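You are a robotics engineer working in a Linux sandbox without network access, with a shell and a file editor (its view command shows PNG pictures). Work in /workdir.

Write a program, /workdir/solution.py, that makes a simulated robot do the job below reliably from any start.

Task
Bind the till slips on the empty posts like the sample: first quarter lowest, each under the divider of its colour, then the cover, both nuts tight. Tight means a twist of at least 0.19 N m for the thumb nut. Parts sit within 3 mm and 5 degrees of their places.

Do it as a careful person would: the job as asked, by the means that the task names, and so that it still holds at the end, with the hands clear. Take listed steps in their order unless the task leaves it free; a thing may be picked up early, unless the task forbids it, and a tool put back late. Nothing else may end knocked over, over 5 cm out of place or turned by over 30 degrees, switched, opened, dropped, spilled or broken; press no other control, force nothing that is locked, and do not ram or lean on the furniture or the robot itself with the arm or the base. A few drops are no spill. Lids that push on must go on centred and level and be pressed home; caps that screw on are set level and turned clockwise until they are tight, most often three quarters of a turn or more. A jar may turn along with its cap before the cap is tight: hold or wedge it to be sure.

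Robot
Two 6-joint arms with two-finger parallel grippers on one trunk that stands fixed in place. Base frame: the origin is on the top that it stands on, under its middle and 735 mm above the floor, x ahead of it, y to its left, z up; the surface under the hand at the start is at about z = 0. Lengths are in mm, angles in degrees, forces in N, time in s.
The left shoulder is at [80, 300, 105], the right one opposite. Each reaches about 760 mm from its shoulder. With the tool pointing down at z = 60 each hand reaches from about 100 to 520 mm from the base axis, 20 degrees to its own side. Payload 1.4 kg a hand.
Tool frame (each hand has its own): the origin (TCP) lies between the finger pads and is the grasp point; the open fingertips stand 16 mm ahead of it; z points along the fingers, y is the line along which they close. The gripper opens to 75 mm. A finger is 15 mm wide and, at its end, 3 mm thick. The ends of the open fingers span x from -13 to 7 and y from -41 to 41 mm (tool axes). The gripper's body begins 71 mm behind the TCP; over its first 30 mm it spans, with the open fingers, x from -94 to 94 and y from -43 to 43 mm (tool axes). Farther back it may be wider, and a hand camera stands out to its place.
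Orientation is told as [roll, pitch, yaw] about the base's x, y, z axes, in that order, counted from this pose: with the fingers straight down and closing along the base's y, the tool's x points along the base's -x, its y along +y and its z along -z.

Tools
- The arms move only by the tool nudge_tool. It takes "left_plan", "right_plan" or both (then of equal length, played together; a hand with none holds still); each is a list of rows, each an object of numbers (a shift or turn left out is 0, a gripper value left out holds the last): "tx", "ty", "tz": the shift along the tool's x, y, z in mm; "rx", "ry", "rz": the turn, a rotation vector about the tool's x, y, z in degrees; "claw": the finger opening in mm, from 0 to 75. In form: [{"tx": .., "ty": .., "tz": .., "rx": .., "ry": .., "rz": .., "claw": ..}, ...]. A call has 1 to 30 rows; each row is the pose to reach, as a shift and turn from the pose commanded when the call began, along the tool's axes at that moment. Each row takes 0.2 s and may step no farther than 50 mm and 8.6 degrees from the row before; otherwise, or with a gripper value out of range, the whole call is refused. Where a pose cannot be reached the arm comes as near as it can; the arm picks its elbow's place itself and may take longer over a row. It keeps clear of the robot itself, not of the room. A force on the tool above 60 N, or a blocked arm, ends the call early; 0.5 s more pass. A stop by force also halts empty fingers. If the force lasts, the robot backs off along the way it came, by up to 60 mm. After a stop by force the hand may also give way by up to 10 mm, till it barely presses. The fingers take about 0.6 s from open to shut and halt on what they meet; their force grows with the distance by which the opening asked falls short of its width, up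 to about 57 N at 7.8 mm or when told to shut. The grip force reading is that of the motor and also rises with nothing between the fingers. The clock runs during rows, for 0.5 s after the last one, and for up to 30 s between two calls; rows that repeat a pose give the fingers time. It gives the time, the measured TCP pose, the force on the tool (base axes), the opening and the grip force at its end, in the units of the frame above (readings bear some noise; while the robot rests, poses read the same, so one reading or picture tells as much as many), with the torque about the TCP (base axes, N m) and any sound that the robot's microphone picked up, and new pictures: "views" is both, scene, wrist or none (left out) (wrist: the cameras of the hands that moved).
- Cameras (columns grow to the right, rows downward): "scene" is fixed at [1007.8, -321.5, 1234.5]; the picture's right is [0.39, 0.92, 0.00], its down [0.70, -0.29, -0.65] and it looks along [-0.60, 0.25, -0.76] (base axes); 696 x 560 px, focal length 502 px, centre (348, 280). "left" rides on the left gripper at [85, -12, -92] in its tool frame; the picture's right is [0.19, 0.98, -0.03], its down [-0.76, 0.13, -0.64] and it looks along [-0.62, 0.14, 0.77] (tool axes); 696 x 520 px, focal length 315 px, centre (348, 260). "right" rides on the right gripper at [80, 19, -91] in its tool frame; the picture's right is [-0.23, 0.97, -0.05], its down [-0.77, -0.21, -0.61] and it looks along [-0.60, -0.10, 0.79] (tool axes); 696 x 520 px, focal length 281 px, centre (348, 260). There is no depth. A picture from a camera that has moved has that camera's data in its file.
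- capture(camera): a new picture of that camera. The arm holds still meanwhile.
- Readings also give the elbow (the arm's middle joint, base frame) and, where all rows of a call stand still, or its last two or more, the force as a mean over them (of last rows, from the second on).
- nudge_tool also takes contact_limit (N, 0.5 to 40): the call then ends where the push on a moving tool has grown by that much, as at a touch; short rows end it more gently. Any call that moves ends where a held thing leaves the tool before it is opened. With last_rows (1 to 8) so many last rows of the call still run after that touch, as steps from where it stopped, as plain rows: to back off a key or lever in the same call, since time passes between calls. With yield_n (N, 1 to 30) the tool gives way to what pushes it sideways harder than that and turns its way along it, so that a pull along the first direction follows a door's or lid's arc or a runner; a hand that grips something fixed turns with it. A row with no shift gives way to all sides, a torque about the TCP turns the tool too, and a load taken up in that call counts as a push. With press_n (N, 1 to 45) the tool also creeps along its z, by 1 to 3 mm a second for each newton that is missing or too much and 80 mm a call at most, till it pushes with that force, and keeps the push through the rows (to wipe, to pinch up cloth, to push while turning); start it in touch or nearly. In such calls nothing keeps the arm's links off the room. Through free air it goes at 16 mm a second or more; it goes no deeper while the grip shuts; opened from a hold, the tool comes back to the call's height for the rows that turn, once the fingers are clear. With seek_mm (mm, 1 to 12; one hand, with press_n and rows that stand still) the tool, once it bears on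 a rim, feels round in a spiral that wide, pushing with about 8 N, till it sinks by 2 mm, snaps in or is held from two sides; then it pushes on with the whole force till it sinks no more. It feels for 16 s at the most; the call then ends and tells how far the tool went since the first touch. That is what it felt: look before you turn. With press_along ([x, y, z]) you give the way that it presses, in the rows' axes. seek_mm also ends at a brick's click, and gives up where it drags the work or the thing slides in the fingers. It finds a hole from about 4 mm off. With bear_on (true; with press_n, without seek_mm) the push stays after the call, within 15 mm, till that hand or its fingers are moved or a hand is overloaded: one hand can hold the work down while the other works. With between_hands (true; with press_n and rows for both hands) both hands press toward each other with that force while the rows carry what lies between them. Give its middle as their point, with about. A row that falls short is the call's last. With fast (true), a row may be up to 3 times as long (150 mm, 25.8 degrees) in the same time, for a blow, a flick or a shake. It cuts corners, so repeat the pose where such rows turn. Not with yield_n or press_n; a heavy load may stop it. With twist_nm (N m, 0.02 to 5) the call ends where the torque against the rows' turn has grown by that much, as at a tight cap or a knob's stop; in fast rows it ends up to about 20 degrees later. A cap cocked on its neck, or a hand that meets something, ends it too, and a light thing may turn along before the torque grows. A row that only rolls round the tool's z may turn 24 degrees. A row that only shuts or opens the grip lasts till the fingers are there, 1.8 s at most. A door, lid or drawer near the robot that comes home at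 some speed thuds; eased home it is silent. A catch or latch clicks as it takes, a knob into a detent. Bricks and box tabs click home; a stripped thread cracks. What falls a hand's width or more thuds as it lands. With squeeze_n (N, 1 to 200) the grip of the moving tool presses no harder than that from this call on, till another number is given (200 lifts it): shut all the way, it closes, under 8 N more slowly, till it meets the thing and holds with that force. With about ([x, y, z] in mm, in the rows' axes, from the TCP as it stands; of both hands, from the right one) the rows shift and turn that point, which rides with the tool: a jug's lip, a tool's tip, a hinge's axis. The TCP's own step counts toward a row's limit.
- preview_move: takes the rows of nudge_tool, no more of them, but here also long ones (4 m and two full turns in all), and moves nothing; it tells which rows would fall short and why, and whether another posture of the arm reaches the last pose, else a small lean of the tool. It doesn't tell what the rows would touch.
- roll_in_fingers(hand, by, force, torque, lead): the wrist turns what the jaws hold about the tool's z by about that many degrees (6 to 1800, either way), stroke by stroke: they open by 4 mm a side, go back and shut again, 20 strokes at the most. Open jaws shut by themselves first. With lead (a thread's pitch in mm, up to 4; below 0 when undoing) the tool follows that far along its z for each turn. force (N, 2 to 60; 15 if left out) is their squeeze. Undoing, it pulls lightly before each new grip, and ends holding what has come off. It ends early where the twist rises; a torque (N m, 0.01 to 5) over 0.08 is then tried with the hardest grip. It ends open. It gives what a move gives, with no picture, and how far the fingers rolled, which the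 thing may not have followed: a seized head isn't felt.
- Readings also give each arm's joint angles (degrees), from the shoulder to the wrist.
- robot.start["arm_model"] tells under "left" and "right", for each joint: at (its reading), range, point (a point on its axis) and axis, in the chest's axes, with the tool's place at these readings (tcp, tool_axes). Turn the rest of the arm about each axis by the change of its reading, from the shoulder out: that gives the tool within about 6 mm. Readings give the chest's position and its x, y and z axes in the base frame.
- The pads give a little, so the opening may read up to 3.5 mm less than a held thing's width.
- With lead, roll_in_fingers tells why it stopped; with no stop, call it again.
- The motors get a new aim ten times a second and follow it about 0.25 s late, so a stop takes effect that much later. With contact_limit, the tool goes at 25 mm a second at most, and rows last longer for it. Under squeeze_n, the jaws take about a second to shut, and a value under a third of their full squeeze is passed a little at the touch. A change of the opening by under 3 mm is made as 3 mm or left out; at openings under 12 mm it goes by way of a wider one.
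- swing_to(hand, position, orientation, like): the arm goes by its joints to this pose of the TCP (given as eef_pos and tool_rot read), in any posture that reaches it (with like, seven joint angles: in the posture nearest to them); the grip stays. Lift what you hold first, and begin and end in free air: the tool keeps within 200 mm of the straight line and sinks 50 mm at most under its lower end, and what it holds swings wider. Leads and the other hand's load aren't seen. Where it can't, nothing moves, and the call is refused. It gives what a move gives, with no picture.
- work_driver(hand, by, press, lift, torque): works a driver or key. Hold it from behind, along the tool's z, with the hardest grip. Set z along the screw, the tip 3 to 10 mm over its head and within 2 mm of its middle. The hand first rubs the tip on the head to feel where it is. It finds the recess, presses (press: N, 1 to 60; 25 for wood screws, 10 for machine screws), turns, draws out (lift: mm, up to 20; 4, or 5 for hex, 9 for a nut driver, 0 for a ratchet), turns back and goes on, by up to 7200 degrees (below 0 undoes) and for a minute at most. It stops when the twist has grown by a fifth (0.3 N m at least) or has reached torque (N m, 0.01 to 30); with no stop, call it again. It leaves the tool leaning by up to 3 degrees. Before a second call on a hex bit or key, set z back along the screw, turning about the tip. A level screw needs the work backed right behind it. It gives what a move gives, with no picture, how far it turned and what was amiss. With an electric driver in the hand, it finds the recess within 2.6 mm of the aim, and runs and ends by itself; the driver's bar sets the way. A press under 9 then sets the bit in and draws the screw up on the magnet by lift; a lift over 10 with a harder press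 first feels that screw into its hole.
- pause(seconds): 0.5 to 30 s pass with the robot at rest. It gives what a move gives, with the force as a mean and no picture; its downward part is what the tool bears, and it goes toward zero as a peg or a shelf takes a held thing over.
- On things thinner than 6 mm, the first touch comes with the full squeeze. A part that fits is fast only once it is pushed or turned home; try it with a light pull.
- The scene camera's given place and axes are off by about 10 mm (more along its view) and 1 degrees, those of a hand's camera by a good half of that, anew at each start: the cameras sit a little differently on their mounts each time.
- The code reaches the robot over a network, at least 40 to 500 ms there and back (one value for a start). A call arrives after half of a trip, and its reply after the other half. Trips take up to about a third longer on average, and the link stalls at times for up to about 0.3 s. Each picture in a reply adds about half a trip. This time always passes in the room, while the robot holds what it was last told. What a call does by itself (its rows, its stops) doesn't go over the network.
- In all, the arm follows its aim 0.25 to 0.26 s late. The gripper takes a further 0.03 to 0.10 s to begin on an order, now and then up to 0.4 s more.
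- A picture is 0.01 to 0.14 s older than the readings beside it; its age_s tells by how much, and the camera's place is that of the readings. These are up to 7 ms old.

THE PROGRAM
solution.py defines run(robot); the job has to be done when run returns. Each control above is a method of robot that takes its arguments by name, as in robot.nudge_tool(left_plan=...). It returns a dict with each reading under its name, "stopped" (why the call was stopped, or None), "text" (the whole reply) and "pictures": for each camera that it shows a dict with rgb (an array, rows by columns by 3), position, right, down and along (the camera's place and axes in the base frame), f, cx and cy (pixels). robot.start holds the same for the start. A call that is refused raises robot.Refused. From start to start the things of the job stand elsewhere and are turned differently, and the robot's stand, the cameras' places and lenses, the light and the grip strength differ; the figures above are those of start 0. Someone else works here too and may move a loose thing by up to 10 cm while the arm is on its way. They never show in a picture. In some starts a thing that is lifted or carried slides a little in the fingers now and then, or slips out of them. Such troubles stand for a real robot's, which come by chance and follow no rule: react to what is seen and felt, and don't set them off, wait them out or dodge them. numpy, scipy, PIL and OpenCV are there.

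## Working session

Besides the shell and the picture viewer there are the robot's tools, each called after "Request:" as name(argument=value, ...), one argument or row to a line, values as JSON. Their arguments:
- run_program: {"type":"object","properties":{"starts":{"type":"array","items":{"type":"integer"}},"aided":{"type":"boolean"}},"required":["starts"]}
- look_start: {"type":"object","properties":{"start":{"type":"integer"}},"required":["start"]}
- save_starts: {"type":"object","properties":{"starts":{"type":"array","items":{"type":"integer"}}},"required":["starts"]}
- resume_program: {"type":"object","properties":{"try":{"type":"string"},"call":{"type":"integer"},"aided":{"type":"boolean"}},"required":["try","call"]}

Start 0 reads:
time_s: 0.0
left_eef_pos: [397.1, 296.5, 110.3]
left_tool_rot: [-0.2, 1.4, 0.0]
left_ft_force: [-0.4, 0.4, -1.0]
left_ft_torque: [-0.02, -0.02, 0.01]
left_grip_width: 75.0
left_grip_force: 0.1
left_joint angles: [0.4, 25.8, 0.0, 76.4, 79.2, 89.8, 0.4]
left_elbow: [195.1, 299.0, 343.1]
right_eef_pos: [396.1, -296.3, 119.0]
right_tool_rot: [0.2, 2.3, 0.1]
right_ft_force: [0.5, 0.8, 0.3]
right_ft_torque: [-0.01, 0.03, -0.01]
right_grip_width: 75.0
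right_grip_force: 0.1
right_joint angles: [0.5, 26.6, 0.0, 73.5, 82.2, 89.7, 0.4]
right_elbow: [198.0, -299.0, 340.9]
chest position: [0.0, -0.0, 105.1]
chest axes: [[1.0, 0.0, 0.0], [0.0, 1.0, 0.0], [0.0, 0.0, 1.0]]
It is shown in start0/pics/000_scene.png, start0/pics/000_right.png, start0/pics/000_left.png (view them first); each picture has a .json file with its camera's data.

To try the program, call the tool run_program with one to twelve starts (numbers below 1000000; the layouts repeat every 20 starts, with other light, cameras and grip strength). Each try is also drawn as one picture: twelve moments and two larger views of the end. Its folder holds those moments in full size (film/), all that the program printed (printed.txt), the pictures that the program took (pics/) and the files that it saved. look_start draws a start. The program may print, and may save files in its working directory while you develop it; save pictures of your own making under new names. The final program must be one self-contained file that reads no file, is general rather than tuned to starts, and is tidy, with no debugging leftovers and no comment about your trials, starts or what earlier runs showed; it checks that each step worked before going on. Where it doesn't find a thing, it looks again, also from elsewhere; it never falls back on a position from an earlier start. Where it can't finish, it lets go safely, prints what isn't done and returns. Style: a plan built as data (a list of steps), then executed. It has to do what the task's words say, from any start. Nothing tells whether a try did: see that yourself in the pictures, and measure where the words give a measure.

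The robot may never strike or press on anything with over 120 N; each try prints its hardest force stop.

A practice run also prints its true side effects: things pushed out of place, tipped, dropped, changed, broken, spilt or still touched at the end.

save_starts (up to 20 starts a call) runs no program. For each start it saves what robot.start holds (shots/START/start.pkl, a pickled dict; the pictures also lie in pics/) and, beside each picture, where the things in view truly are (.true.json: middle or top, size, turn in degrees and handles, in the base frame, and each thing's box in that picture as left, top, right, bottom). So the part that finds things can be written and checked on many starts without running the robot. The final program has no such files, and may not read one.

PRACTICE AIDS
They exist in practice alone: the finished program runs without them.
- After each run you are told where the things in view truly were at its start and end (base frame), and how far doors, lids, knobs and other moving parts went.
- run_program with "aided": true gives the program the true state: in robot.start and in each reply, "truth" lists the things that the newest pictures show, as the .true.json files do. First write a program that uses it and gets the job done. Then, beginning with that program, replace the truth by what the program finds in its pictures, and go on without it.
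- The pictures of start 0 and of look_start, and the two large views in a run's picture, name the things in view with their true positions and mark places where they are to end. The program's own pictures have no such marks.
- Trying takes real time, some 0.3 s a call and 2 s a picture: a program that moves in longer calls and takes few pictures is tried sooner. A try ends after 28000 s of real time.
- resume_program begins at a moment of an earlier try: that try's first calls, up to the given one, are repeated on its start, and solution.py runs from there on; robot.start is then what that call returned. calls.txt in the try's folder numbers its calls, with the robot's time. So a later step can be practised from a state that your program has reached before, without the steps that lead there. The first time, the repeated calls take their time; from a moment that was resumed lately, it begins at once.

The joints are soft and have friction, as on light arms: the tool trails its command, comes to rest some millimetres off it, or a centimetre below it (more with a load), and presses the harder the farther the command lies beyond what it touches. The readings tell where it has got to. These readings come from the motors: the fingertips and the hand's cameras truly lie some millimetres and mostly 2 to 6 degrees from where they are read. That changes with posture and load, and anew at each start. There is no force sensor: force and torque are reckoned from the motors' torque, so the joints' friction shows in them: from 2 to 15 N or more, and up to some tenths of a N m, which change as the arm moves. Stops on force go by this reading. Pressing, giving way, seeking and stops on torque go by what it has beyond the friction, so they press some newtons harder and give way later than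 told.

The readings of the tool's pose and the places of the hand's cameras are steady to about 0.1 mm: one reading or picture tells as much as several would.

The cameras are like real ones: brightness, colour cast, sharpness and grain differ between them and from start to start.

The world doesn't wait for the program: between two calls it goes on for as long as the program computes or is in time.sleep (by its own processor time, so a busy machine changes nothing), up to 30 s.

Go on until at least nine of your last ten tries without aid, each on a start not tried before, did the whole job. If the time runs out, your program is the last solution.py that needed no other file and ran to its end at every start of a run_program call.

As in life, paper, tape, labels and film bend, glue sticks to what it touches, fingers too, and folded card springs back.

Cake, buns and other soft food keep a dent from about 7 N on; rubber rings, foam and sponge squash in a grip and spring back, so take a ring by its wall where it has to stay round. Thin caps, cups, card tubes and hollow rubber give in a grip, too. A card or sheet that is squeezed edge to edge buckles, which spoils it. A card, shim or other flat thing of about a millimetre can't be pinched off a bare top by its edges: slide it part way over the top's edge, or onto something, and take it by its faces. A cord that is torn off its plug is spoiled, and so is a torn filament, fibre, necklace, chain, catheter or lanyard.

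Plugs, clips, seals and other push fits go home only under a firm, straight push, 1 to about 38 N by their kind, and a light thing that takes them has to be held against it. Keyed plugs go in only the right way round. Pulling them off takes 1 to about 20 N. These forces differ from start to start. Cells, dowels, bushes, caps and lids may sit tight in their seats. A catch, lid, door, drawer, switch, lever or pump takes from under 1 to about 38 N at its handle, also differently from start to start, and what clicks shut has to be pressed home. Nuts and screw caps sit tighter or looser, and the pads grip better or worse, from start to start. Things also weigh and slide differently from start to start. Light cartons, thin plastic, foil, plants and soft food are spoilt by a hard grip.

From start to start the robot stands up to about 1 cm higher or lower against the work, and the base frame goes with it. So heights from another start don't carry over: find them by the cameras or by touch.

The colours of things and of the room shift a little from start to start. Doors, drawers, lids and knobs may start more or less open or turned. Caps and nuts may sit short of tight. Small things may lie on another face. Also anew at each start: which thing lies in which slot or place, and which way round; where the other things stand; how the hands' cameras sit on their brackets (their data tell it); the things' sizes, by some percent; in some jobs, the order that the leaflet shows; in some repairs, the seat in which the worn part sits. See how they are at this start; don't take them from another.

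```bash
cd /workdir; ls -laR . | head -50; for f in start0/pics/*.json; do echo $f; cat $f; echo; done; nproc; free -g; python3 -c "import cv2, numpy, scipy; print(cv2.__version__, numpy.__version__, scipy.__version__)"
```

```text
.:
total 16
drwxr-xr-x  4 agent agent 4096 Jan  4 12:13 .
drwxr-xr-x 22 root  root  4096 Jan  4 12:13 ..
drwxr-xr-x  2 agent agent 4096 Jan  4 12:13 pics
drwxr-xr-x  3 agent agent 4096 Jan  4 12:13 start0

./pics:
total 8
drwxr-xr-x 2 agent agent 4096 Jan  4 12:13 .
drwxr-xr-x 4 agent agent 4096 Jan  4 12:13 ..

./start0:
total 12
drwxr-xr-x 3 agent agent 4096 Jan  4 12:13 .
drwxr-xr-x 4 agent agent 4096 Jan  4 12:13 ..
drwxr-xr-x 2 agent agent 4096 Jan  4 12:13 pics

./start0/pics:
total 1388
drwxr-xr-x 2 agent agent   4096 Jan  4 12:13 .
drwxr-xr-x 3 agent agent   4096 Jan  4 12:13 ..
-rw-r--r-- 1 agent agent    194 Jan  1  1970 000_left.json
-rw-r--r-- 1 agent agent 428251 Jan  1  1970 000_left.png
-rw-r--r-- 1 agent agent    197 Jan  1  1970 000_right.json
-rw-r--r-- 1 agent agent 376591 Jan  1  1970 000_right.png
-rw-r--r-- 1 agent agent    193 Jan  1  1970 000_scene.json
-rw-r--r-- 1 agent agent 592297 Jan  1  1970 000_scene.png
start0/pics/000_left.json
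{"position": [313.2, 284.9, 204.7], "right": [-0.1884, 0.9816, 0.0324], "down": [0.7747, 0.1282, 0.6192], "along": [0.6036, 0.1417, -0.7846], "f": 314.6, "cx": 348.0, "cy": 260.0, "age_s": 0.04}
start0/pics/000_right.json
{"position": [319.0, -278.4, 213.2], "right": [0.2249, 0.9734, 0.0426], "down": [0.7921, -0.2081, 0.5738], "along": [0.5674, -0.0954, -0.8178], "f": 280.7, "cx": 348.0, "cy": 260.0, "age_s": 0.025}
start0/pics/000_scene.json
{"position": [1007.8, -321.5, 1234.5], "right": [0.3863, 0.9224, 0.0], "down": [0.701, -0.2935, -0.6499], "along": [-0.5995, 0.251, -0.76], "f": 501.7, "cx": 348.0, "cy": 280.0, "age_s": 0.032}
2
               total        used        free      shared  buff/cache   available
Mem:               3           0           3           0           0           3
Swap:              0           0           0
4.12.0 2.3.5 1.16.1
```

View /workdir/start0/pics/000_scene.png

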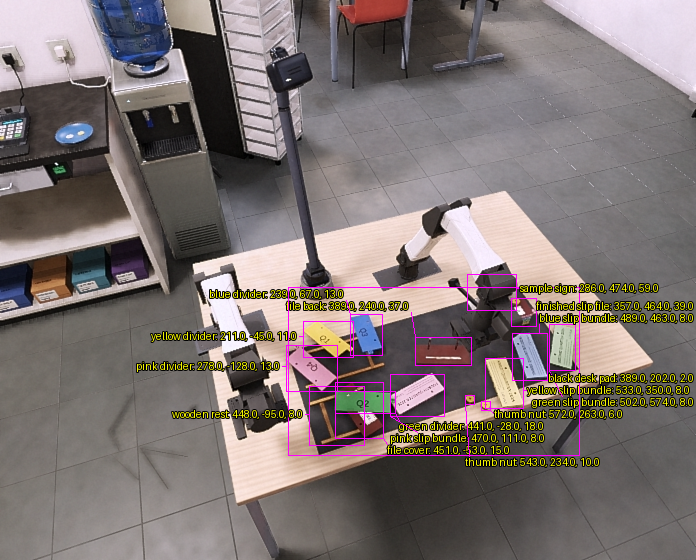

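View /workdir/start0/pics/000_right.png

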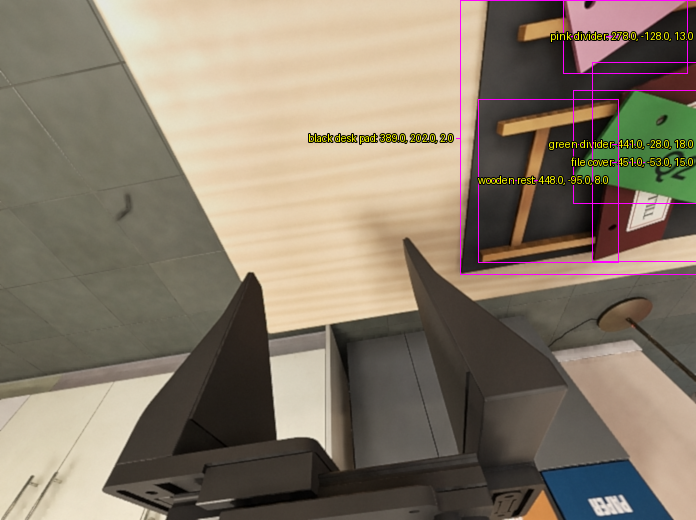

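View /workdir/start0/pics/000_left.png

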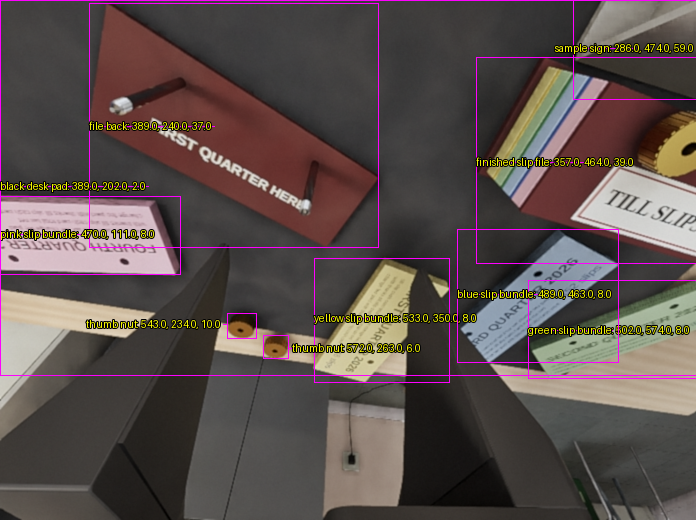

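Request:
save_starts(
  starts=[0,1,2,3,4,5,6,7,8,9,10,11,12,13,14,15,16,17,18,19],
)

```text
shots/0: start.pkl, pics/000_scene.true.json, pics/000_right.true.json, pics/000_left.true.json
shots/1: start.pkl, pics/000_scene.true.json, pics/000_right.true.json, pics/000_left.true.json
shots/2: start.pkl, pics/000_scene.true.json, pics/000_right.true.json, pics/000_left.true.json
shots/3: start.pkl, pics/000_scene.true.json, pics/000_right.true.json, pics/000_left.true.json
shots/4: start.pkl, pics/000_scene.true.json, pics/000_right.true.json, pics/000_left.true.json
shots/5: start.pkl, pics/000_scene.true.json, pics/000_right.true.json, pics/000_left.true.json
shots/6: start.pkl, pics/000_scene.true.json, pics/000_right.true.json, pics/000_left.true.json
shots/7: start.pkl, pics/000_scene.true.json, pics/000_right.true.json, pics/000_left.true.json
shots/8: start.pkl, pics/000_scene.true.json, pics/000_right.true.json, pics/000_left.true.json
shots/9: start.pkl, pics/000_scene.true.json, pics/000_right.true.json, pics/000_left.true.json
shots/10: start.pkl, pics/000_scene.true.json, pics/000_right.true.json, pics/000_left.true.json
shots/11: start.pkl, pics/000_scene.true.json, pics/000_right.true.json, pics/000_left.true.json
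shots/12: start.pkl, pics/000_scene.true.json, pics/000_right.true.json, pics/000_left.true.json
shots/13: start.pkl, pics/000_scene.true.json, pics/000_right.true.json, pics/000_left.true.json
shots/14: start.pkl, pics/000_scene.true.json, pics/000_right.true.json, pics/000_left.true.json
shots/15: start.pkl, pics/000_scene.true.json, pics/000_right.true.json, pics/000_left.true.json
shots/16: start.pkl, pics/000_scene.true.json, pics/000_right.true.json, pics/000_left.true.json
shots/17: start.pkl, pics/000_scene.true.json, pics/000_right.true.json, pics/000_left.true.json
shots/18: start.pkl, pics/000_scene.true.json, pics/000_right.true.json, pics/000_left.true.json
shots/19: start.pkl, pics/000_scene.true.json, pics/000_right.true.json, pics/000_left.true.json
```

```bash
cd /workdir; ls -la shots/0 shots/0/pics; cat shots/0/pics/000_scene.true.json; echo; cat shots/0/pics/000_left.true.json; python3 -c "
import pickle
d=pickle.load(open('shots/0/start.pkl','rb'))
for k,v in d.items():
    if k=='pictures':
        for c,p in v.items(): print(c,{a:(b if a!='rgb' else b.shape) for a,b in p.items()})
    else: print(k,':',v)
"
```

```text
shots/0:
total 3280
drwxr-xr-x  3 agent agent    4096 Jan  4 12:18 .
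drwxr-xr-x 22 agent agent    4096 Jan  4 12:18 ..
drwxr-xr-x  2 agent agent    4096 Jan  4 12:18 pics
-rw-r--r--  1 agent agent 3345410 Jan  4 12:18 start.pkl

shots/0/pics:
total 1416
drwxr-xr-x 2 agent agent   4096 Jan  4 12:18 .
drwxr-xr-x 3 agent agent   4096 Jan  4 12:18 ..
-rw-r--r-- 1 agent agent    194 Jan  1  1970 000_left.json
-rw-r--r-- 1 agent agent 433720 Jan  1  1970 000_left.png
-rw-r--r-- 1 agent agent   2525 Jan  1  1970 000_left.true.json
-rw-r--r-- 1 agent agent    197 Jan  1  1970 000_right.json
-rw-r--r-- 1 agent agent 392615 Jan  1  1970 000_right.png
-rw-r--r-- 1 agent agent   2385 Jan  1  1970 000_right.true.json
-rw-r--r-- 1 agent agent    193 Jan  1  1970 000_scene.json
-rw-r--r-- 1 agent agent 586582 Jan  1  1970 000_scene.png
-rw-r--r-- 1 agent agent   2712 Jan  1  1970 000_scene.true.json
{"time_s": 0.0, "things": [{"name": "file back", "centre": [389.0, 240.0, 37.0], "size": [154.0, 63.0, 66.0], "yaw": 66.0, "tilt": 0, "foot_top_z": [3.0, 70.0], "box": [415, 337, 471, 365]}, {"name": "yellow slip bundle", "centre": [533.0, 350.0, 8.0], "size": [147.0, 57.0, 9.0], "yaw": -16.0, "tilt": 0, "foot_top_z": [3.0, 12.0], "box": [485, 358, 523, 408]}, {"name": "yellow divider", "centre": [211.0, -45.0, 11.0], "size": [159.0, 57.0, 3.0], "yaw": 21.0, "tilt": 7, "foot_top_z": [0.0, 22.0], "box": [303, 321, 353, 357]}, {"name": "green slip bundle", "centre": [502.0, 574.0, 8.0], "size": [147.0, 57.0, 9.0], "yaw": 136.0, "tilt": 0, "foot_top_z": [3.0, 12.0], "box": [549, 324, 575, 370]}, {"name": "green divider", "centre": [441.0, -28.0, 18.0], "size": [159.0, 57.0, 3.0], "yaw": 64.0, "tilt": 0, "foot_top_z": [16.0, 19.0], "box": [335, 391, 395, 413]}, {"name": "blue slip bundle", "centre": [489.0, 463.0, 8.0], "size": [147.0, 57.0, 9.0], "yaw": 162.0,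 "tilt": 0, "foot_top_z": [3.0, 12.0], "box": [512, 333, 547, 380]}, {"name": "blue divider", "centre": [239.0, 67.0, 13.0], "size": [159.0, 57.0, 3.0], "yaw": -9.0, "tilt": 8, "foot_top_z": [0.0, 27.0], "box": [350, 314, 382, 355]}, {"name": "pink slip bundle", "centre": [470.0, 111.0, 8.0], "size": [147.0, 57.0, 9.0], "yaw": -83.0, "tilt": 0, "foot_top_z": [3.0, 12.0], "box": [390, 374, 444, 416]}, {"name": "pink divider", "centre": [278.0, -128.0, 13.0], "size": [159.0, 57.0, 3.0], "yaw": -156.0, "tilt": 0, "foot_top_z": [12.0, 15.0], "box": [286, 345, 337, 391]}, {"name": "file cover", "centre": [451.0, -53.0, 15.0], "size": [150.0, 57.0, 3.0], "yaw": -172.0, "tilt": 0, "foot_top_z": [13.0, 16.0], "box": [335, 382, 383, 438]}, {"name": "thumb nut", "centre": [572.0, 263.0, 6.0], "size": [22.0, 22.0, 13.0], "yaw": 41.0, "tilt": 0, "foot_top_z": [0.0, 13.0], "box": [481, 401, 490, 410]}, {"name": "thumb nut", "centre": [543.0, 234.0, 10.0], "size": [22.0, 22.0, 13.0], "yaw": 136.0, "tilt": 0, "foot_top_z": [3.0, 16.0], "box": [465, 395, 474, 404]}, {"name": "black desk pad", "centre": [389.0, 202.0, 2.0], "size": [765.0, 324.0, 4.0], "yaw": 86.0, "tilt": 0, "foot_top_z": [0.0, 3.0], "box": [288, 287, 579, 455]}, {"name": "finished slip file", "centre": [357.0, 464.0, 39.0], "size": [154.0, 63.0, 70.0], "yaw": 83.0, "tilt": 0, "foot_top_z": [3.0, 74.0], "box": [511, 298, 536, 326]}, {"name": "sample sign", "centre": [286.0, 474.0, 59.0], "size": [130.0, 67.0, 111.0], "yaw": 86.0, "tilt": 0, "foot_top_z": [3.0, 114.0], "box": [467, 274, 516, 310]}, {"name": "wooden rest", "centre": [448.0, -95.0, 8.0], "size": [152.0, 121.0, 10.0], "yaw": 86.0, "tilt": 0, "foot_top_z": [3.0, 13.0], "box": [309, 386, 364, 445]}]}
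{"time_s": 0.0, "things": [{"name": "file back", "centre": [389.0, 240.0, 37.0], "size": [154.0, 63.0, 66.0], "yaw": 66.0, "tilt": 0, "foot_top_z": [3.0, 70.0], "box": [89, 3, 378, 247]}, {"name": "yellow slip bundle", "centre": [533.0, 350.0, 8.0], "size": [147.0, 57.0, 9.0], "yaw": -16.0, "tilt": 0, "foot_top_z": [3.0, 12.0], "box": [314, 258, 449, 382]}, {"name": "yellow divider", "centre": [211.0, -45.0, 11.0], "size": [159.0, 57.0, 3.0], "yaw": 21.0, "tilt": 7, "foot_top_z": [0.0, 22.0]}, {"name": "green slip bundle", "centre": [502.0, 574.0, 8.0], "size": [147.0, 57.0, 9.0], "yaw": 136.0, "tilt": 0, "foot_top_z": [3.0, 12.0], "box": [528, 280, 696, 378]}, {"name": "green divider", "centre": [441.0, -28.0, 18.0], "size": [159.0, 57.0, 3.0], "yaw": 64.0, "tilt": 0, "foot_top_z": [16.0, 19.0]}, {"name": "blue slip bundle", "centre": [489.0, 463.0, 8.0], "size": [147.0, 57.0, 9.0], "yaw": 162.0, "tilt": 0, "foot_top_z": [3.0, 12.0], "box": [457, 229, 618, 362]}, {"name": "blue divider", "centre": [239.0, 67.0, 13.0], "size": [159.0, 57.0, 3.0], "yaw": -9.0, "tilt": 8, "foot_top_z": [0.0, 27.0]}, {"name": "pink slip bundle", "centre": [470.0, 111.0, 8.0], "size": [147.0, 57.0, 9.0], "yaw": -83.0, "tilt": 0, "foot_top_z": [3.0, 12.0], "box": [0, 196, 180, 274]}, {"name": "pink divider", "centre": [278.0, -128.0, 13.0], "size": [159.0, 57.0, 3.0], "yaw": -156.0, "tilt": 0, "foot_top_z": [12.0, 15.0]}, {"name": "file cover", "centre": [451.0, -53.0, 15.0], "size": [150.0, 57.0, 3.0], "yaw": -172.0, "tilt": 0, "foot_top_z": [13.0, 16.0]}, {"name": "thumb nut", "centre": [572.0, 263.0, 6.0], "size": [22.0, 22.0, 13.0], "yaw": 41.0, "tilt": 0, "foot_top_z": [0.0, 13.0], "box": [263, 335, 288, 358]}, {"name": "thumb nut", "centre": [543.0, 234.0, 10.0], "size": [22.0, 22.0, 13.0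], "yaw": 136.0, "tilt": 0, "foot_top_z": [3.0, 16.0], "box": [227, 313, 256, 338]}, {"name": "black desk pad", "centre": [389.0, 202.0, 2.0], "size": [765.0, 324.0, 4.0], "yaw": 86.0, "tilt": 0, "foot_top_z": [0.0, 3.0], "box": [0, 0, 696, 375]}, {"name": "finished slip file", "centre": [357.0, 464.0, 39.0], "size": [154.0, 63.0, 70.0], "yaw": 83.0, "tilt": 0, "foot_top_z": [3.0, 74.0], "box": [476, 57, 696, 263]}, {"name": "sample sign", "centre": [286.0, 474.0, 59.0], "size": [130.0, 67.0, 111.0], "yaw": 86.0, "tilt": 0, "foot_top_z": [3.0, 114.0], "box": [573, 0, 696, 99]}, {"name": "wooden rest", "centre": [448.0, -95.0, 8.0], "size": [152.0, 121.0, 10.0], "yaw": 86.0, "tilt": 0, "foot_top_z": [3.0, 13.0]}]}stopped : None
text : time_s: 0.0
left_eef_pos: [397.1, 296.5, 110.3]
left_tool_rot: [-0.2, 1.4, 0.0]
left_ft_force: [-0.4, 0.4, -1.0]
left_ft_torque: [-0.02, -0.02, 0.01]
left_grip_width: 75.0
left_grip_force: 0.1
left_joint angles: [0.4, 25.8, 0.0, 76.4, 79.2, 89.8, 0.4]
left_elbow: [195.1, 299.0, 343.1]
right_eef_pos: [396.1, -296.3, 119.0]
right_tool_rot: [0.2, 2.3, 0.1]
right_ft_force: [0.5, 0.8, 0.3]
right_ft_torque: [-0.01, 0.03, -0.01]
right_grip_width: 75.0
right_grip_force: 0.1
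right_joint angles: [0.5, 26.6, 0.0, 73.5, 82.2, 89.7, 0.4]
right_elbow: [198.0, -299.0, 340.9]
chest position: [0.0, -0.0, 105.1]
chest axes: [[1.0, 0.0, 0.0], [0.0, 1.0, 0.0], [0.0, 0.0, 1.0]]
time_s : 0.0
left_eef_pos : [397.1, 296.5, 110.3]
left_tool_rot : [-0.2, 1.4, 0.0]
left_ft_force : [-0.4, 0.4, -1.0]
left_ft_torque : [-0.02, -0.02, 0.01]
left_grip_width : 75.0
left_grip_force : 0.1
left_joint angles : [0.4, 25.8, 0.0, 76.4, 79.2, 89.8, 0.4]
left_elbow : [195.1, 299.0, 343.1]
right_eef_pos : [396.1, -296.3, 119.0]
right_tool_rot : [0.2, 2.3, 0.1]
right_ft_force : [0.5, 0.8, 0.3]
right_ft_torque : [-0.01, 0.03, -0.01]
right_grip_width : 75.0
right_grip_force : 0.1
right_joint angles : [0.5, 26.6, 0.0, 73.5, 82.2, 89.7, 0.4]
right_elbow : [198.0, -299.0, 340.9]
chest position : [0.0, -0.0, 105.1]
chest axes : [[1.0, 0.0, 0.0], [0.0, 1.0, 0.0], [0.0, 0.0, 1.0]]
scene {'position': array([1007.8, -321.5, 1234.5]), 'right': array([0.3863, 0.9224, 0.    ]), 'down': array([ 0.701 , -0.2935, -0.6499]), 'along': array([-0.5995,  0.251 , -0.76  ]), 'f': 501.7, 'cx': 348.0, 'cy': 280.0, 'age_s': 0.032, 'rgb': (560, 696, 3)}
right {'position': array([ 319. , -278.4,  213.2]), 'right': array([0.2249, 0.9734, 0.0426]), 'down': array([ 0.7921, -0.2081,  0.5738]), 'along': array([ 0.5674, -0.0954, -0.8178]), 'f': 280.7, 'cx': 348.0, 'cy': 260.0, 'age_s': 0.025, 'rgb': (520, 696, 3)}
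left {'position': array([313.2, 284.9, 204.7]), 'right': array([-0.1884,  0.9816,  0.0324]), 'down': array([0.7747, 0.1282, 0.6192]), 'along': array([ 0.6036,  0.1417, -0.7846]), 'f': 314.6, 'cx': 348.0, 'cy': 260.0, 'age_s': 0.04, 'rgb': (520, 696, 3)}
arm_model : {'left': {'at': [0.43, 25.77, 0.0, 76.45, 79.17, 89.77, 0.42], 'range': [[-148.0, 173.0], [-88.0, 118.0], [0.0, 0.0], [2.0, 175.0], [-88.0, 88.0], [2.0, 178.0], [-118.0, 118.0]], 'point': [[60.0, 300.0, -40.9], [80.0, 299.8, 0.0], [80.0, 299.8, 0.0], [194.8, 299.0, 237.8], [446.9, 297.1, 244.6], [484.6, 296.8, 169.7], [444.3, 297.0, 135.3]], 'axis': [[0.0, 0.0, -1.0], [0.0074, 1.0, 0.0], [0.0, 0.0, 0.0], [0.0074, 1.0, 0.0], [0.0074, 1.0, 0.0], [0.9997, -0.0074, -0.0242], [0.0242, 0.0038, 0.9997]], 'slides': [False, False, False, False, False, False, False], 'tcp': [397.1, 296.5, 5.4], 'tool_axes': [[-0.9997, 0.0002, 0.0242], [0.0001, 1.0, -0.0038], [-0.0242, -0.0038, -0.9997]]}, 'right': {'at': [0.45, 26.57, 0.0, 73.5, 82.24, 89.74, 0.36], 'range': [[-148.0, 173.0], [-88.0, 118.0], [0.0, 0.0], [2.0, 175.0], [-88.0, 88.0], [2.0, 178.0], [-118.0, 118.0]], 'point': [[60.0, -300.0, -40.9], [80.0, -299.8, 0.0], [80.0, -299.8, 0.0], [198.1, -298.9, 236.1], [449.8, -296.9, 252.4], [486.3, -296.6, 176.8], [445.4, -296.8, 143.1]], 'axis': [[0.0, 0.0, 1.0], [-0.0079, 1.0, 0.0], [0.0, 0.0, 0.0], [-0.0079, 1.0, 0.0], [-0.0079, 1.0, 0.0], [-0.9992, -0.0079, 0.0405], [-0.0405, 0.0043, -0.9992]], 'slides': [False, False, False, False, False, False, False], 'tcp': [396.1, -296.3, 14.0], 'tool_axes': [[-0.9992, -0.0017, 0.0405], [-0.0015, 1.0, 0.0044], [-0.0405, 0.0043, -0.9992]]}}
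```

```bash
cd /workdir; mkdir -p dev v; python3 -c "
import json
for s in range(20):
    print('---',s)
    seen={}
    for c in ['scene','left','right']:
        for t in json.load(open(f'shots/{s}/pics/000_{c}.true.json'))['things']:
            seen[(t['name'],tuple(t['centre']))]=t
    for t in seen.values():
        print('%-20s'%t['name'],t['centre'],t['size'],t['yaw'],t['tilt'],t['foot_top_z'],{k:v for k,v in t.items() if k not in ('name','centre','size','yaw','tilt','foot_top_z','box')})
" | sed 's/\.0//g; s/ {}//'
```

```text
--- 0
file back            [389, 240, 37] [154, 63, 66] 66 0 [3, 70]
yellow slip bundle   [533, 350, 8] [147, 57, 9] -16 0 [3, 12]
yellow divider       [211, -45, 11] [159, 57, 3] 21 7 [0, 22]
green slip bundle    [502, 574, 8] [147, 57, 9] 136 0 [3, 12]
green divider        [441, -28, 18] [159, 57, 3] 64 0 [16, 19]
blue slip bundle     [489, 463, 8] [147, 57, 9] 162 0 [3, 12]
blue divider         [239, 67, 13] [159, 57, 3] -9 8 [0, 27]
pink slip bundle     [470, 111, 8] [147, 57, 9] -83 0 [3, 12]
pink divider         [278, -128, 13] [159, 57, 3] -156 0 [12, 15]
file cover           [451, -53, 15] [150, 57, 3] -172 0 [13, 16]
thumb nut            [572, 263, 6] [22, 22, 13] 41 0 [0, 13]
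thumb nut            [543, 234, 10] [22, 22, 13] 136 0 [3, 16]
black desk pad       [389, 202, 2] [765, 324, 4] 86 0 [0, 3]
finished slip file   [357, 464, 39] [154, 63, 70] 83 0 [3, 74]
sample sign          [286, 474, 59] [130, 67, 111] 86 0 [3, 114]
wooden rest          [448, -95, 8] [152, 121, 10] 86 0 [3, 13]
--- 1
file back            [342, 279, 27] [150, 62, 64] 115 0 [-5, 59]
yellow slip bundle   [521, 387, -1] [142, 56, 9] -55 0 [-5, 3]
yellow divider       [352, 6, 4] [155, 56, 3] 15 0 [3, 6]
green slip bundle    [472, 649, -1] [142, 56, 9] 4 0 [-5, 3]
green divider        [520, -50, 6] [155, 56, 3] 26 2 [2, 10]
blue slip bundle     [460, 537, -1] [142, 56, 9] 29 0 [-5, 3]
blue divider         [268, 86, 3] [155, 56, 3] -28 8 [-9, 15]
pink slip bundle     [465, 143, -1] [142, 56, 9] 156 0 [-5, 3]
pink divider         [278, -72, 3] [155, 56, 3] 135 13 [-10, 17]
file cover           [524, 27, 5] [146, 56, 3] 167 0 [3, 6]
thumb nut            [502, 263, 1] [22, 22, 13] -111 0 [-5, 7]
thumb nut            [558, 248, 1] [22, 22, 13] 17 0 [-5, 7]
black desk pad       [405, 263, -7] [762, 337, 4] 96 0 [-9, -5]
finished slip file   [326, 513, 29] [150, 62, 68] 93 0 [-5, 63]
sample sign          [251, 510, 42] [111, 58, 95] 96 0 [-5, 90]
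wooden rest          [346, 8, -1] [228, 115, 8] 96 0 [-5, 3]
--- 2
file back            [367, 216, 33] [161, 66, 69] 177 0 [-1, 68]
yellow slip bundle   [439, 496, 3] [153, 60, 9] -156 0 [-1, 8]
yellow divider       [290, -39, 9] [166, 60, 3] -164 0 [7, 10]
green slip bundle    [444, 618, 3] [153, 60, 9] -107 3 [-5, 12]
green divider        [529, 50, 11] [166, 60, 3] -78 2 [7, 16]
blue slip bundle     [487, 73, 3] [153, 60, 9] 174 0 [-1, 8]
blue divider         [295, 85, 6] [166, 60, 3] -111 5 [-1, 13]
pink slip bundle     [453, 402, 3] [153, 60, 9] 11 0 [-1, 8]
pink divider         [327, -134, 9] [166, 60, 3] 13 0 [7, 10]
file cover           [488, -35, 10] [157, 60, 3] -177 0 [8, 11]
thumb nut            [384, 295, 5] [23, 23, 13] -138 0 [-1, 12]
thumb nut            [557, 252, 2] [23, 23, 13] 29 3 [-6, 9]
black desk pad       [379, 217, -3] [781, 345, 4] 95 0 [-5, -1]
finished slip file   [300, 474, 35] [161, 66, 73] 92 0 [-1, 72]
sample sign          [224, 472, 49] [117, 60, 100] 95 0 [-1, 98]
wooden rest          [493, -72, 3] [145, 115, 9] 95 0 [-1, 8]
--- 3
file back            [335, 195, 27] [146, 60, 63] 90 0 [-4, 59]
yellow slip bundle   [455, 343, 0] [139, 54, 8] 131 0 [-4, 4]
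yellow divider       [292, -35, 8] [151, 54, 3] 99 1 [5, 11]
green slip bundle    [369, 625, -1] [139, 54, 8] 30 3 [-8, 5]
green divider        [512, -151, -2] [151, 54, 3] -60 4 [-9, 5]
blue slip bundle     [471, 101, 0] [139, 54, 8] -176 0 [-4, 4]
blue divider         [234, 81, 3] [151, 54, 3] 47 15 [-8, 14]
pink slip bundle     [537, 522, 0] [139, 54, 8] -70 5 [-8, 7]
pink divider         [333, -118, 7] [151, 54, 3] -162 0 [5, 8]
file cover           [492, -12, 6] [142, 54, 3] -159 0 [4, 7]
thumb nut            [392, 246, 2] [21, 21, 12] 61 0 [-4, 8]
thumb nut            [425, 170, 2] [21, 21, 12] -82 0 [-4, 8]
black desk pad       [392, 218, -6] [755, 326, 4] 94 0 [-8, -4]
finished slip file   [320, 468, 29] [146, 60, 67] 91 0 [-4, 62]
sample sign          [248, 468, 51] [129, 67, 111] 94 0 [-4, 106]
wooden rest          [496, -63, 0] [166, 132, 9] 94 0 [-4, 4]
--- 4
file back            [370, 239, 32] [165, 68, 71] 158 0 [-4, 67]
yellow slip bundle   [540, 71, 1] [157, 61, 10] -163 0 [-4, 6]
yellow divider       [242, -47, 7] [171, 61, 3] 30 4 [-1, 16]
green slip bundle    [515, 590, 1] [157, 61, 10] -87 3 [-7, 9]
green divider        [566, -1, 10] [171, 61, 3] 90 3 [6, 14]
blue slip bundle     [492, 361, 1] [157, 61, 10] 172 0 [-4, 6]
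blue divider         [246, 73, 7] [171, 61, 3] -24 8 [-7, 22]
pink slip bundle     [486, 462, 1] [157, 61, 10] 8 0 [-4, 6]
pink divider         [309, -116, 8] [171, 61, 3] -173 0 [6, 9]
file cover           [479, -32, 8] [161, 61, 3] -166 0 [6, 9]
thumb nut            [544, 176, 3] [24, 24, 14] -172 0 [-4, 10]
thumb nut            [483, 143, 3] [24, 24, 14] -36 0 [-4, 10]
black desk pad       [400, 214, -5] [746, 323, 4] 88 0 [-7, -4]
finished slip file   [355, 467, 34] [165, 68, 75] 85 0 [-4, 72]
sample sign          [284, 474, 46] [116, 60, 99] 88 0 [-4, 95]
wooden rest          [473, -72, 1] [146, 116, 10] 88 0 [-4, 6]
--- 5
file back            [428, 254, 38] [161, 66, 69] -100 0 [4, 73]
yellow slip bundle   [544, 290, 8] [153, 60, 9] 98 0 [4, 13]
yellow divider       [258, 136, 5] [166, 60, 3] 6 0 [4, 7]
green slip bundle    [490, 632, 7] [153, 60, 9] -87 2 [0, 14]
green divider        [473, -93, 16] [166, 60, 3] -37 2 [12, 20]
blue slip bundle     [507, 443, 8] [153, 60, 9] -175 0 [4, 13]
blue divider         [294, 251, 5] [166, 60, 3] -143 0 [4, 7]
pink slip bundle     [478, 50, 8] [153, 60, 9] -180 0 [4, 13]
pink divider         [220, -59, 10] [166, 60, 3] -173 6 [0, 21]
file cover           [514, -89, 13] [157, 60, 3] 0 3 [8, 19]
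thumb nut            [395, 121, 10] [23, 23, 13] -87 0 [4, 17]
thumb nut            [496, 160, 10] [23, 23, 13] -26 0 [4, 17]
black desk pad       [408, 207, 2] [787, 328, 4] 86 0 [0, 4]
finished slip file   [373, 475, 40] [161, 66, 73] 83 0 [4, 77]
sample sign          [301, 485, 55] [120, 62, 103] 86 0 [4, 106]
wooden rest          [473, -110, 8] [158, 126, 9] 85 0 [4, 13]
--- 6
file back            [327, 216, 30] [166, 68, 71] -16 0 [-5, 66]
yellow slip bundle   [434, 28, -1] [158, 62, 10] 178 0 [-5, 4]
yellow divider       [229, -130, 6] [171, 62, 3] -161 0 [4, 7]
green slip bundle    [458, 590, -2] [158, 62, 10] -119 2 [-9, 6]
green divider        [388, 81, 4] [171, 62, 3] 104 5 [-6, 14]
blue slip bundle     [427, 418, -1] [158, 62, 10] -177 0 [-5, 4]
blue divider         [254, 81, 2] [171, 62, 3] -38 4 [-6, 9]
pink slip bundle     [430, 328, -1] [158, 62, 10] 10 0 [-5, 4]
pink divider         [236, -32, 6] [171, 62, 3] -8 0 [4, 8]
file cover           [436, -52, 5] [162, 62, 3] 179 0 [3, 7]
thumb nut            [485, 131, 2] [24, 24, 14] -24 0 [-5, 8]
thumb nut            [500, 210, 2] [24, 24, 14] 62 0 [-5, 8]
black desk pad       [346, 184, -7] [742, 340, 4] 91 0 [-9, -5]
finished slip file   [286, 433, 32] [166, 68, 76] 88 0 [-5, 70]
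wooden rest          [437, -97, -1] [145, 115, 9] 91 0 [-5, 3]
sample sign          [210, 437, 44] [116, 60, 99] 91 0 [-5, 93]
--- 7
file back            [355, 189, 33] [152, 62, 65] -132 0 [0, 65]
yellow slip bundle   [456, 483, 5] [144, 56, 9] 178 0 [0, 9]
yellow divider       [242, -100, 9] [156, 56, 3] -13 5 [0, 17]
green slip bundle    [500, 413, 5] [144, 56, 9] 180 0 [0, 9]
green divider        [489, -22, 14] [156, 56, 3] -97 4 [6, 21]
blue slip bundle     [448, 27, 5] [144, 56, 9] 145 0 [0, 9]
blue divider         [183, 50, 7] [156, 56, 3] 164 7 [-5, 19]
pink slip bundle     [486, 207, 5] [144, 56, 9] 99 0 [0, 9]
pink divider         [253, -165, 10] [156, 56, 3] -6 0 [9, 12]
file cover           [472, -109, 11] [148, 56, 3] -83 0 [10, 13]
thumb nut            [565, 197, 3] [22, 22, 13] -74 0 [-4, 9]
thumb nut            [572, 334, 3] [22, 22, 13] -159 0 [-4, 9]
finished slip file   [329, 427, 35] [152, 62, 69] 84 0 [0, 69]
black desk pad       [368, 168, -2] [761, 331, 4] 87 0 [-4, 0]
sample sign          [256, 436, 53] [125, 65, 107] 87 0 [0, 107]
wooden rest          [429, -117, 5] [151, 120, 10] 5 0 [0, 10]
--- 8
file back            [401, 175, 26] [149, 61, 64] -179 0 [-6, 58]
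yellow slip bundle   [521, 400, -2] [141, 55, 9] -8 0 [-6, 2]
yellow divider       [291, -37, 2] [153, 55, 3] -36 5 [-6, 11]
green slip bundle    [576, 564, -2] [141, 55, 9] 82 3 [-10, 5]
green divider        [485, -103, 7] [153, 55, 3] -43 0 [5, 8]
blue slip bundle     [498, 48, -2] [141, 55, 9] -5 0 [-6, 2]
blue divider         [306, 55, 3] [153, 55, 3] 134 3 [-2, 8]
pink slip bundle     [574, 250, -2] [141, 55, 9] 97 0 [-6, 2]
pink divider         [234, -129, 2] [153, 55, 3] -80 13 [-10, 14]
file cover           [483, -70, 4] [145, 55, 3] 20 0 [2, 5]
thumb nut            [580, -45, -4] [21, 21, 12] 73 0 [-10, 3]
thumb nut            [415, 334, 0] [21, 21, 12] -40 0 [-6, 6]
black desk pad       [420, 183, -8] [770, 326, 4] 85 0 [-10, -6]
finished slip file   [390, 447, 28] [149, 61, 68] 82 0 [-6, 61]
sample sign          [319, 458, 44] [118, 61, 101] 85 0 [-6, 95]
wooden rest          [480, -107, -2] [168, 134, 8] -88 0 [-6, 2]
--- 9
file back            [336, 230, 37] [164, 67, 70] 146 0 [2, 72]
yellow slip bundle   [473, 466, 7] [156, 61, 9] 5 0 [2, 11]
yellow divider       [291, 57, 13] [169, 61, 3] 174 0 [11, 14]
green slip bundle    [474, 358, 7] [156, 61, 9] -4 0 [2, 11]
green divider        [445, -57, 16] [169, 61, 3] -41 0 [14, 18]
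blue slip bundle     [463, 39, 7] [156, 61, 9] 0 0 [2, 11]
blue divider         [291, -42, 13] [169, 61, 3] -178 0 [11, 14]
pink slip bundle     [477, 566, 7] [156, 61, 9] -178 0 [2, 11]
pink divider         [239, -108, 14] [169, 61, 3] -16 3 [10, 18]
file cover           [462, -41, 13] [160, 61, 3] 1 0 [11, 14]
thumb nut            [524, 147, 9] [24, 24, 14] -67 0 [2, 16]
thumb nut            [537, 281, 9] [24, 24, 14] -142 0 [2, 16]
black desk pad       [385, 201, 0] [751, 330, 4] 88 0 [-2, 2]
finished slip file   [341, 456, 39] [164, 67, 75] 85 0 [2, 77]
sample sign          [268, 464, 57] [130, 67, 111] 88 0 [2, 113]
wooden rest          [458, -88, 7] [161, 128, 9] 88 0 [2, 11]
--- 10
file back            [362, 147, 35] [167, 68, 72] -13 0 [-1, 71]
yellow slip bundle   [490, 257, 4] [158, 62, 10] 10 0 [-1, 9]
yellow divider       [288, 8, 1] [172, 62, 3] 29 0 [-1, 3]
green slip bundle    [498, -53, 4] [158, 62, 10] 9 0 [-1, 9]
green divider        [412, -285, 7] [172, 62, 3] -119 9 [-6, 21]
blue slip bundle     [489, 470, 4] [158, 62, 10] 154 0 [-1, 9]
blue divider         [360, -126, 11] [172, 62, 3] 157 2 [7, 15]
pink slip bundle     [491, 350, 4] [158, 62, 10] 7 0 [-1, 9]
pink divider         [286, -211, 11] [172, 62, 3] -145 4 [3, 18]
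file cover           [522, -146, 10] [162, 62, 3] 7 0 [9, 12]
thumb nut            [614, 18, 2] [24, 24, 14] 140 0 [-4, 9]
thumb nut            [574, 137, 6] [24, 24, 14] 146 0 [-1, 13]
finished slip file   [353, 350, 37] [167, 68, 76] 91 0 [-1, 75]
sample sign          [278, 350, 50] [119, 62, 102] 94 0 [-1, 101]
wooden rest          [357, -161, 4] [264, 133, 8] 94 0 [-1, 8]
wooden rest          [529, -192, 4] [146, 116, 9] 94 0 [-1, 9]
--- 11
file back            [405, -69, 32] [147, 60, 63] -43 0 [0, 64]
yellow slip bundle   [499, 114, 5] [140, 55, 9] 177 0 [0, 9]
yellow divider       [257, -304, 10] [152, 55, 3] -178 6 [0, 21]
green slip bundle    [530, 317, 5] [140, 55, 9] -161 0 [0, 9]
green divider        [527, -242, 11] [152, 55, 3] 68 2 [7, 15]
blue slip bundle     [480, -232, 5] [140, 55, 9] -5 0 [0, 9]
blue divider         [259, -199, 11] [152, 55, 3] -58 0 [10, 12]
pink slip bundle     [514, 198, 5] [140, 55, 9] 2 0 [0, 9]
pink divider         [299, -389, 11] [152, 55, 3] -170 0 [10, 12]
file cover           [469, -317, 10] [144, 55, 3] -8 0 [9, 12]
thumb nut            [468, 22, 7] [21, 21, 12] -24 0 [0, 13]
thumb nut            [404, 23, 7] [21, 21, 12] 111 0 [0, 13]
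finished slip file   [397, 215, 34] [147, 60, 67] 80 0 [0, 68]
sample sign          [323, 229, 49] [114, 59, 97] 82 0 [0, 97]
wooden rest          [303, -305, 5] [234, 118, 9] 87 0 [0, 10]
wooden rest          [463, -364, 5] [165, 131, 8] 83 0 [0, 9]
--- 12
file back            [371, 239, 35] [158, 65, 68] 92 0 [1, 69]
yellow slip bundle   [464, 618, 6] [150, 59, 9] -51 0 [1, 10]
yellow divider       [487, 3, 12] [163, 59, 3] -5 0 [10, 13]
green slip bundle    [491, 101, 6] [150, 59, 9] -180 0 [1, 10]
green divider        [507, 164, 9] [163, 59, 3] -140 5 [1, 17]
blue slip bundle     [502, 348, 6] [150, 59, 9] -156 0 [1, 10]
blue divider         [323, 93, 12] [163, 59, 3] -23 0 [11, 14]
pink slip bundle     [498, 485, 6] [150, 59, 9] -175 0 [1, 10]
pink divider         [261, 12, 13] [163, 59, 3] 134 7 [1, 24]
file cover           [327, -87, 10] [154, 59, 3] -133 4 [4, 16]
thumb nut            [383, 366, 8] [23, 23, 13] 102 0 [1, 15]
thumb nut            [432, 193, 8] [23, 23, 13] -58 0 [1, 15]
black desk pad       [411, 253, -1] [751, 330, 4] 88 0 [-2, 1]
finished slip file   [367, 508, 37] [158, 65, 72] 85 0 [1, 73]
sample sign          [294, 515, 56] [127, 66, 109] 88 0 [1, 110]
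wooden rest          [485, -35, 6] [155, 123, 9] 88 0 [1, 10]
--- 13
file back            [307, -94, 34] [145, 60, 62] 97 0 [3, 66]
yellow slip bundle   [459, -177, 7] [138, 54, 8] -48 0 [3, 12]
yellow divider       [208, -321, 14] [150, 54, 3] 179 7 [3, 26]
green slip bundle    [441, 312, 7] [138, 54, 8] 133 3 [-1, 14]
green divider        [395, -483, 3] [150, 54, 3] -161 3 [-1, 8]
blue slip bundle     [494, 207, 7] [138, 54, 8] -1 0 [3, 12]
blue divider         [230, -170, 10] [150, 54, 3] 86 6 [3, 16]
pink slip bundle     [468, 31, 7] [138, 54, 8] -91 0 [3, 12]
pink divider         [268, -401, 14] [150, 54, 3] 0 0 [13, 16]
file cover           [441, -333, 13] [142, 54, 3] 15 0 [12, 15]
thumb nut            [556, -59, 6] [21, 21, 12] -162 4 [-1, 13]
thumb nut            [506, -67, 9] [21, 21, 12] -177 0 [3, 15]
wooden rest          [438, -374, 8] [163, 129, 9] 86 0 [3, 12]
finished slip file   [338, 184, 36] [145, 60, 66] 83 0 [3, 69]
wooden rest          [259, -314, 8] [229, 116, 10] 96 0 [3, 13]
sample sign          [262, 194, 58] [129, 67, 110] 86 0 [3, 113]
--- 14
file back            [408, 112, 35] [162, 66, 70] 150 0 [0, 69]
yellow slip bundle   [412, 243, 5] [154, 60, 9] -15 0 [0, 9]
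yellow divider       [243, -30, 9] [167, 60, 3] 145 5 [0, 18]
green slip bundle    [552, 549, 4] [154, 60, 9] 165 4 [-4, 11]
green divider        [485, -157, 13] [167, 60, 3] -130 3 [6, 19]
blue slip bundle     [522, 408, 5] [154, 60, 9] -76 0 [0, 9]
blue divider         [293, -155, 12] [167, 60, 3] -52 2 [9, 16]
pink slip bundle     [571, 239, 5] [154, 60, 9] 110 0 [0, 9]
pink divider         [304, -163, 8] [167, 60, 3] -117 5 [1, 15]
file cover           [475, -116, 10] [158, 60, 3] 166 0 [8, 12]
thumb nut            [501, -2, 7] [23, 23, 13] 167 0 [0, 13]
thumb nut            [552, 49, 7] [23, 23, 13] 87 0 [0, 13]
finished slip file   [390, 420, 37] [162, 66, 74] 81 0 [0, 74]
sample sign          [313, 433, 53] [124, 64, 106] 84 0 [0, 106]
black desk pad       [417, 150, -2] [786, 349, 4] 84 0 [-4, 0]
wooden rest          [467, -160, 4] [154, 122, 9] 101 0 [0, 8]
--- 15
file back            [338, -67, 29] [153, 63, 66] 85 0 [-4, 62]
yellow slip bundle   [484, 188, 0] [145, 57, 9] 15 0 [-4, 5]
yellow divider       [289, -290, 2] [158, 57, 3] -117 6 [-5, 9]
green slip bundle    [508, 294, 0] [145, 57, 9] 6 0 [-4, 5]
green divider        [448, -380, 8] [158, 57, 3] -32 2 [4, 11]
blue slip bundle     [473, 71, 0] [145, 57, 9] -170 0 [-4, 5]
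blue divider         [233, -182, 6] [158, 57, 3] 97 6 [-4, 17]
pink slip bundle     [458, -166, 0] [145, 57, 9] 94 0 [-4, 5]
pink divider         [228, -379, 7] [158, 57, 3] -51 0 [5, 8]
file cover           [452, -316, 6] [149, 57, 3] 172 0 [5, 8]
thumb nut            [375, 67, 2] [22, 22, 13] 49 0 [-4, 9]
thumb nut            [410, -39, 2] [22, 22, 13] 105 0 [-4, 9]
wooden rest          [446, -363, 0] [147, 116, 9] 85 0 [-4, 5]
finished slip file   [353, 186, 31] [153, 63, 70] 82 0 [-4, 66]
wooden rest          [281, -307, 1] [231, 116, 9] 86 0 [-4, 5]
sample sign          [279, 197, 46] [118, 61, 101] 85 0 [-4, 96]
--- 16
file back            [310, 198, 36] [166, 68, 71] 128 0 [0, 71]
yellow slip bundle   [378, 466, 5] [157, 62, 10] -1 0 [0, 10]
yellow divider       [260, 50, 10] [171, 62, 3] -175 0 [9, 12]
green slip bundle    [371, 606, 4] [157, 62, 10] -71 2 [-3, 12]
green divider        [441, -192, 2] [171, 62, 3] 90 3 [-3, 8]
blue slip bundle     [436, 74, 5] [157, 62, 10] -179 0 [0, 10]
blue divider         [270, -47, 10] [171, 62, 3] -174 0 [9, 12]
pink slip bundle     [391, 370, 5] [157, 62, 10] 6 0 [0, 10]
pink divider         [194, -128, 8] [171, 62, 3] 8 6 [-3, 19]
file cover           [438, -21, 10] [161, 62, 3] 7 0 [9, 12]
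thumb nut            [447, 315, 7] [24, 24, 14] 102 0 [0, 14]
thumb nut            [282, 326, 7] [24, 24, 14] 54 0 [0, 14]
black desk pad       [328, 204, -2] [742, 324, 4] 97 0 [-3, 0]
finished slip file   [248, 446, 38] [166, 68, 75] 94 0 [0, 76]
wooden rest          [443, -67, 4] [162, 128, 8] 97 0 [0, 9]
sample sign          [175, 443, 50] [117, 61, 100] 97 0 [0, 100]
--- 17
file back            [320, 172, 29] [153, 63, 66] 86 0 [-4, 61]
yellow slip bundle   [438, 233, 0] [145, 57, 9] -109 0 [-4, 5]
yellow divider       [251, -113, 6] [158, 57, 3] -169 0 [4, 7]
green slip bundle    [462, 513, -1] [145, 57, 9] 10 4 [-8, 7]
green divider        [380, -61, 9] [158, 57, 3] 96 2 [4, 14]
blue slip bundle     [418, -24, 0] [145, 57, 9] -2 0 [-4, 5]
blue divider         [186, -16, 4] [158, 57, 3] 13 7 [-8, 16]
pink slip bundle     [435, 361, 0] [145, 57, 9] 8 0 [-4, 5]
pink divider         [245, -208, 6] [158, 57, 3] -175 0 [4, 7]
file cover           [423, -114, 7] [149, 57, 3] -2 0 [5, 8]
thumb nut            [533, 9, -2] [22, 22, 13] -160 0 [-8, 5]
thumb nut            [402, 50, 2] [22, 22, 13] -19 0 [-4, 8]
finished slip file   [306, 385, 30] [153, 63, 70] 85 0 [-4, 65]
wooden rest          [421, -159, 1] [155, 123, 10] 88 0 [-4, 5]
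sample sign          [232, 393, 46] [118, 61, 101] 88 0 [-4, 97]
black desk pad       [349, 130, -6] [750, 336, 4] 88 0 [-8, -4]
--- 18
file back            [313, -35, 39] [166, 68, 71] 97 0 [3, 74]
yellow slip bundle   [446, 221, 8] [158, 62, 10] 1 0 [3, 13]
yellow divider       [270, -309, 14] [172, 62, 3] -6 0 [13, 16]
green slip bundle    [457, 325, 8] [158, 62, 10] -174 0 [3, 13]
green divider        [504, -218, 16] [172, 62, 3] 178 3 [12, 20]
blue slip bundle     [453, 90, 8] [158, 62, 10] 149 0 [3, 13]
blue divider         [231, -134, 12] [172, 62, 3] 111 6 [2, 23]
pink slip bundle     [471, -140, 8] [158, 62, 10] 158 0 [3, 13]
pink divider         [289, -382, 14] [172, 62, 3] -178 0 [13, 16]
file cover           [461, -275, 14] [162, 62, 3] 2 0 [13, 16]
thumb nut            [512, -71, 10] [24, 24, 14] 17 0 [3, 17]
thumb nut            [432, -23, 10] [24, 24, 14] -5 0 [3, 17]
finished slip file   [317, 234, 41] [166, 68, 76] 88 0 [3, 79]
wooden rest          [460, -322, 8] [152, 121, 10] 91 0 [3, 13]
wooden rest          [291, -280, 8] [251, 127, 10] 91 0 [3, 13]
sample sign          [242, 239, 58] [128, 66, 110] 91 0 [3, 113]
--- 19
file back            [319, 272, 27] [149, 61, 64] -103 0 [-5, 59]
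yellow slip bundle   [460, 76, 0] [141, 55, 9] -167 0 [-5, 4]
yellow divider       [258, -22, 5] [154, 55, 3] -1 0 [4, 7]
green slip bundle    [445, 589, 0] [141, 55, 9] -84 3 [-9, 8]
green divider        [395, -218, -5] [154, 55, 3] -31 2 [-9, -2]
blue slip bundle     [419, 446, 0] [141, 55, 9] -157 0 [-5, 4]
blue divider         [194, 230, -3] [154, 55, 3] 69 0 [-5, -2]
pink slip bundle     [505, 353, 0] [141, 55, 9] -90 0 [-5, 4]
pink divider         [179, -123, 3] [154, 55, 3] 22 7 [-9, 15]
file cover           [434, -30, 6] [145, 55, 3] -168 0 [5, 8]
thumb nut            [474, 203, 2] [21, 21, 12] -6 0 [-5, 8]
thumb nut            [530, 198, -2] [21, 21, 12] -50 0 [-9, 4]
black desk pad       [338, 211, -7] [743, 347, 4] 92 0 [-9, -5]
finished slip file   [274, 460, 29] [149, 61, 68] 89 0 [-5, 63]
wooden rest          [435, -69, 0] [146, 116, 9] 92 0 [-5, 5]
sample sign          [197, 462, 44] [113, 58, 96] 92 0 [-5, 92]
```

```bash
cd /workdir; python3 -c "
from PIL import Image
for g in range(2):
    im=Image.new('RGB',(696*3,560*2))
    for i in range(6):
        im.paste(Image.open(f'shots/{g*6+i}/pics/000_scene.png'),((i%3)*696,(i//3)*560))
    im.save(f'v/sc{g}.png')
"
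```

```text
(no output)
```

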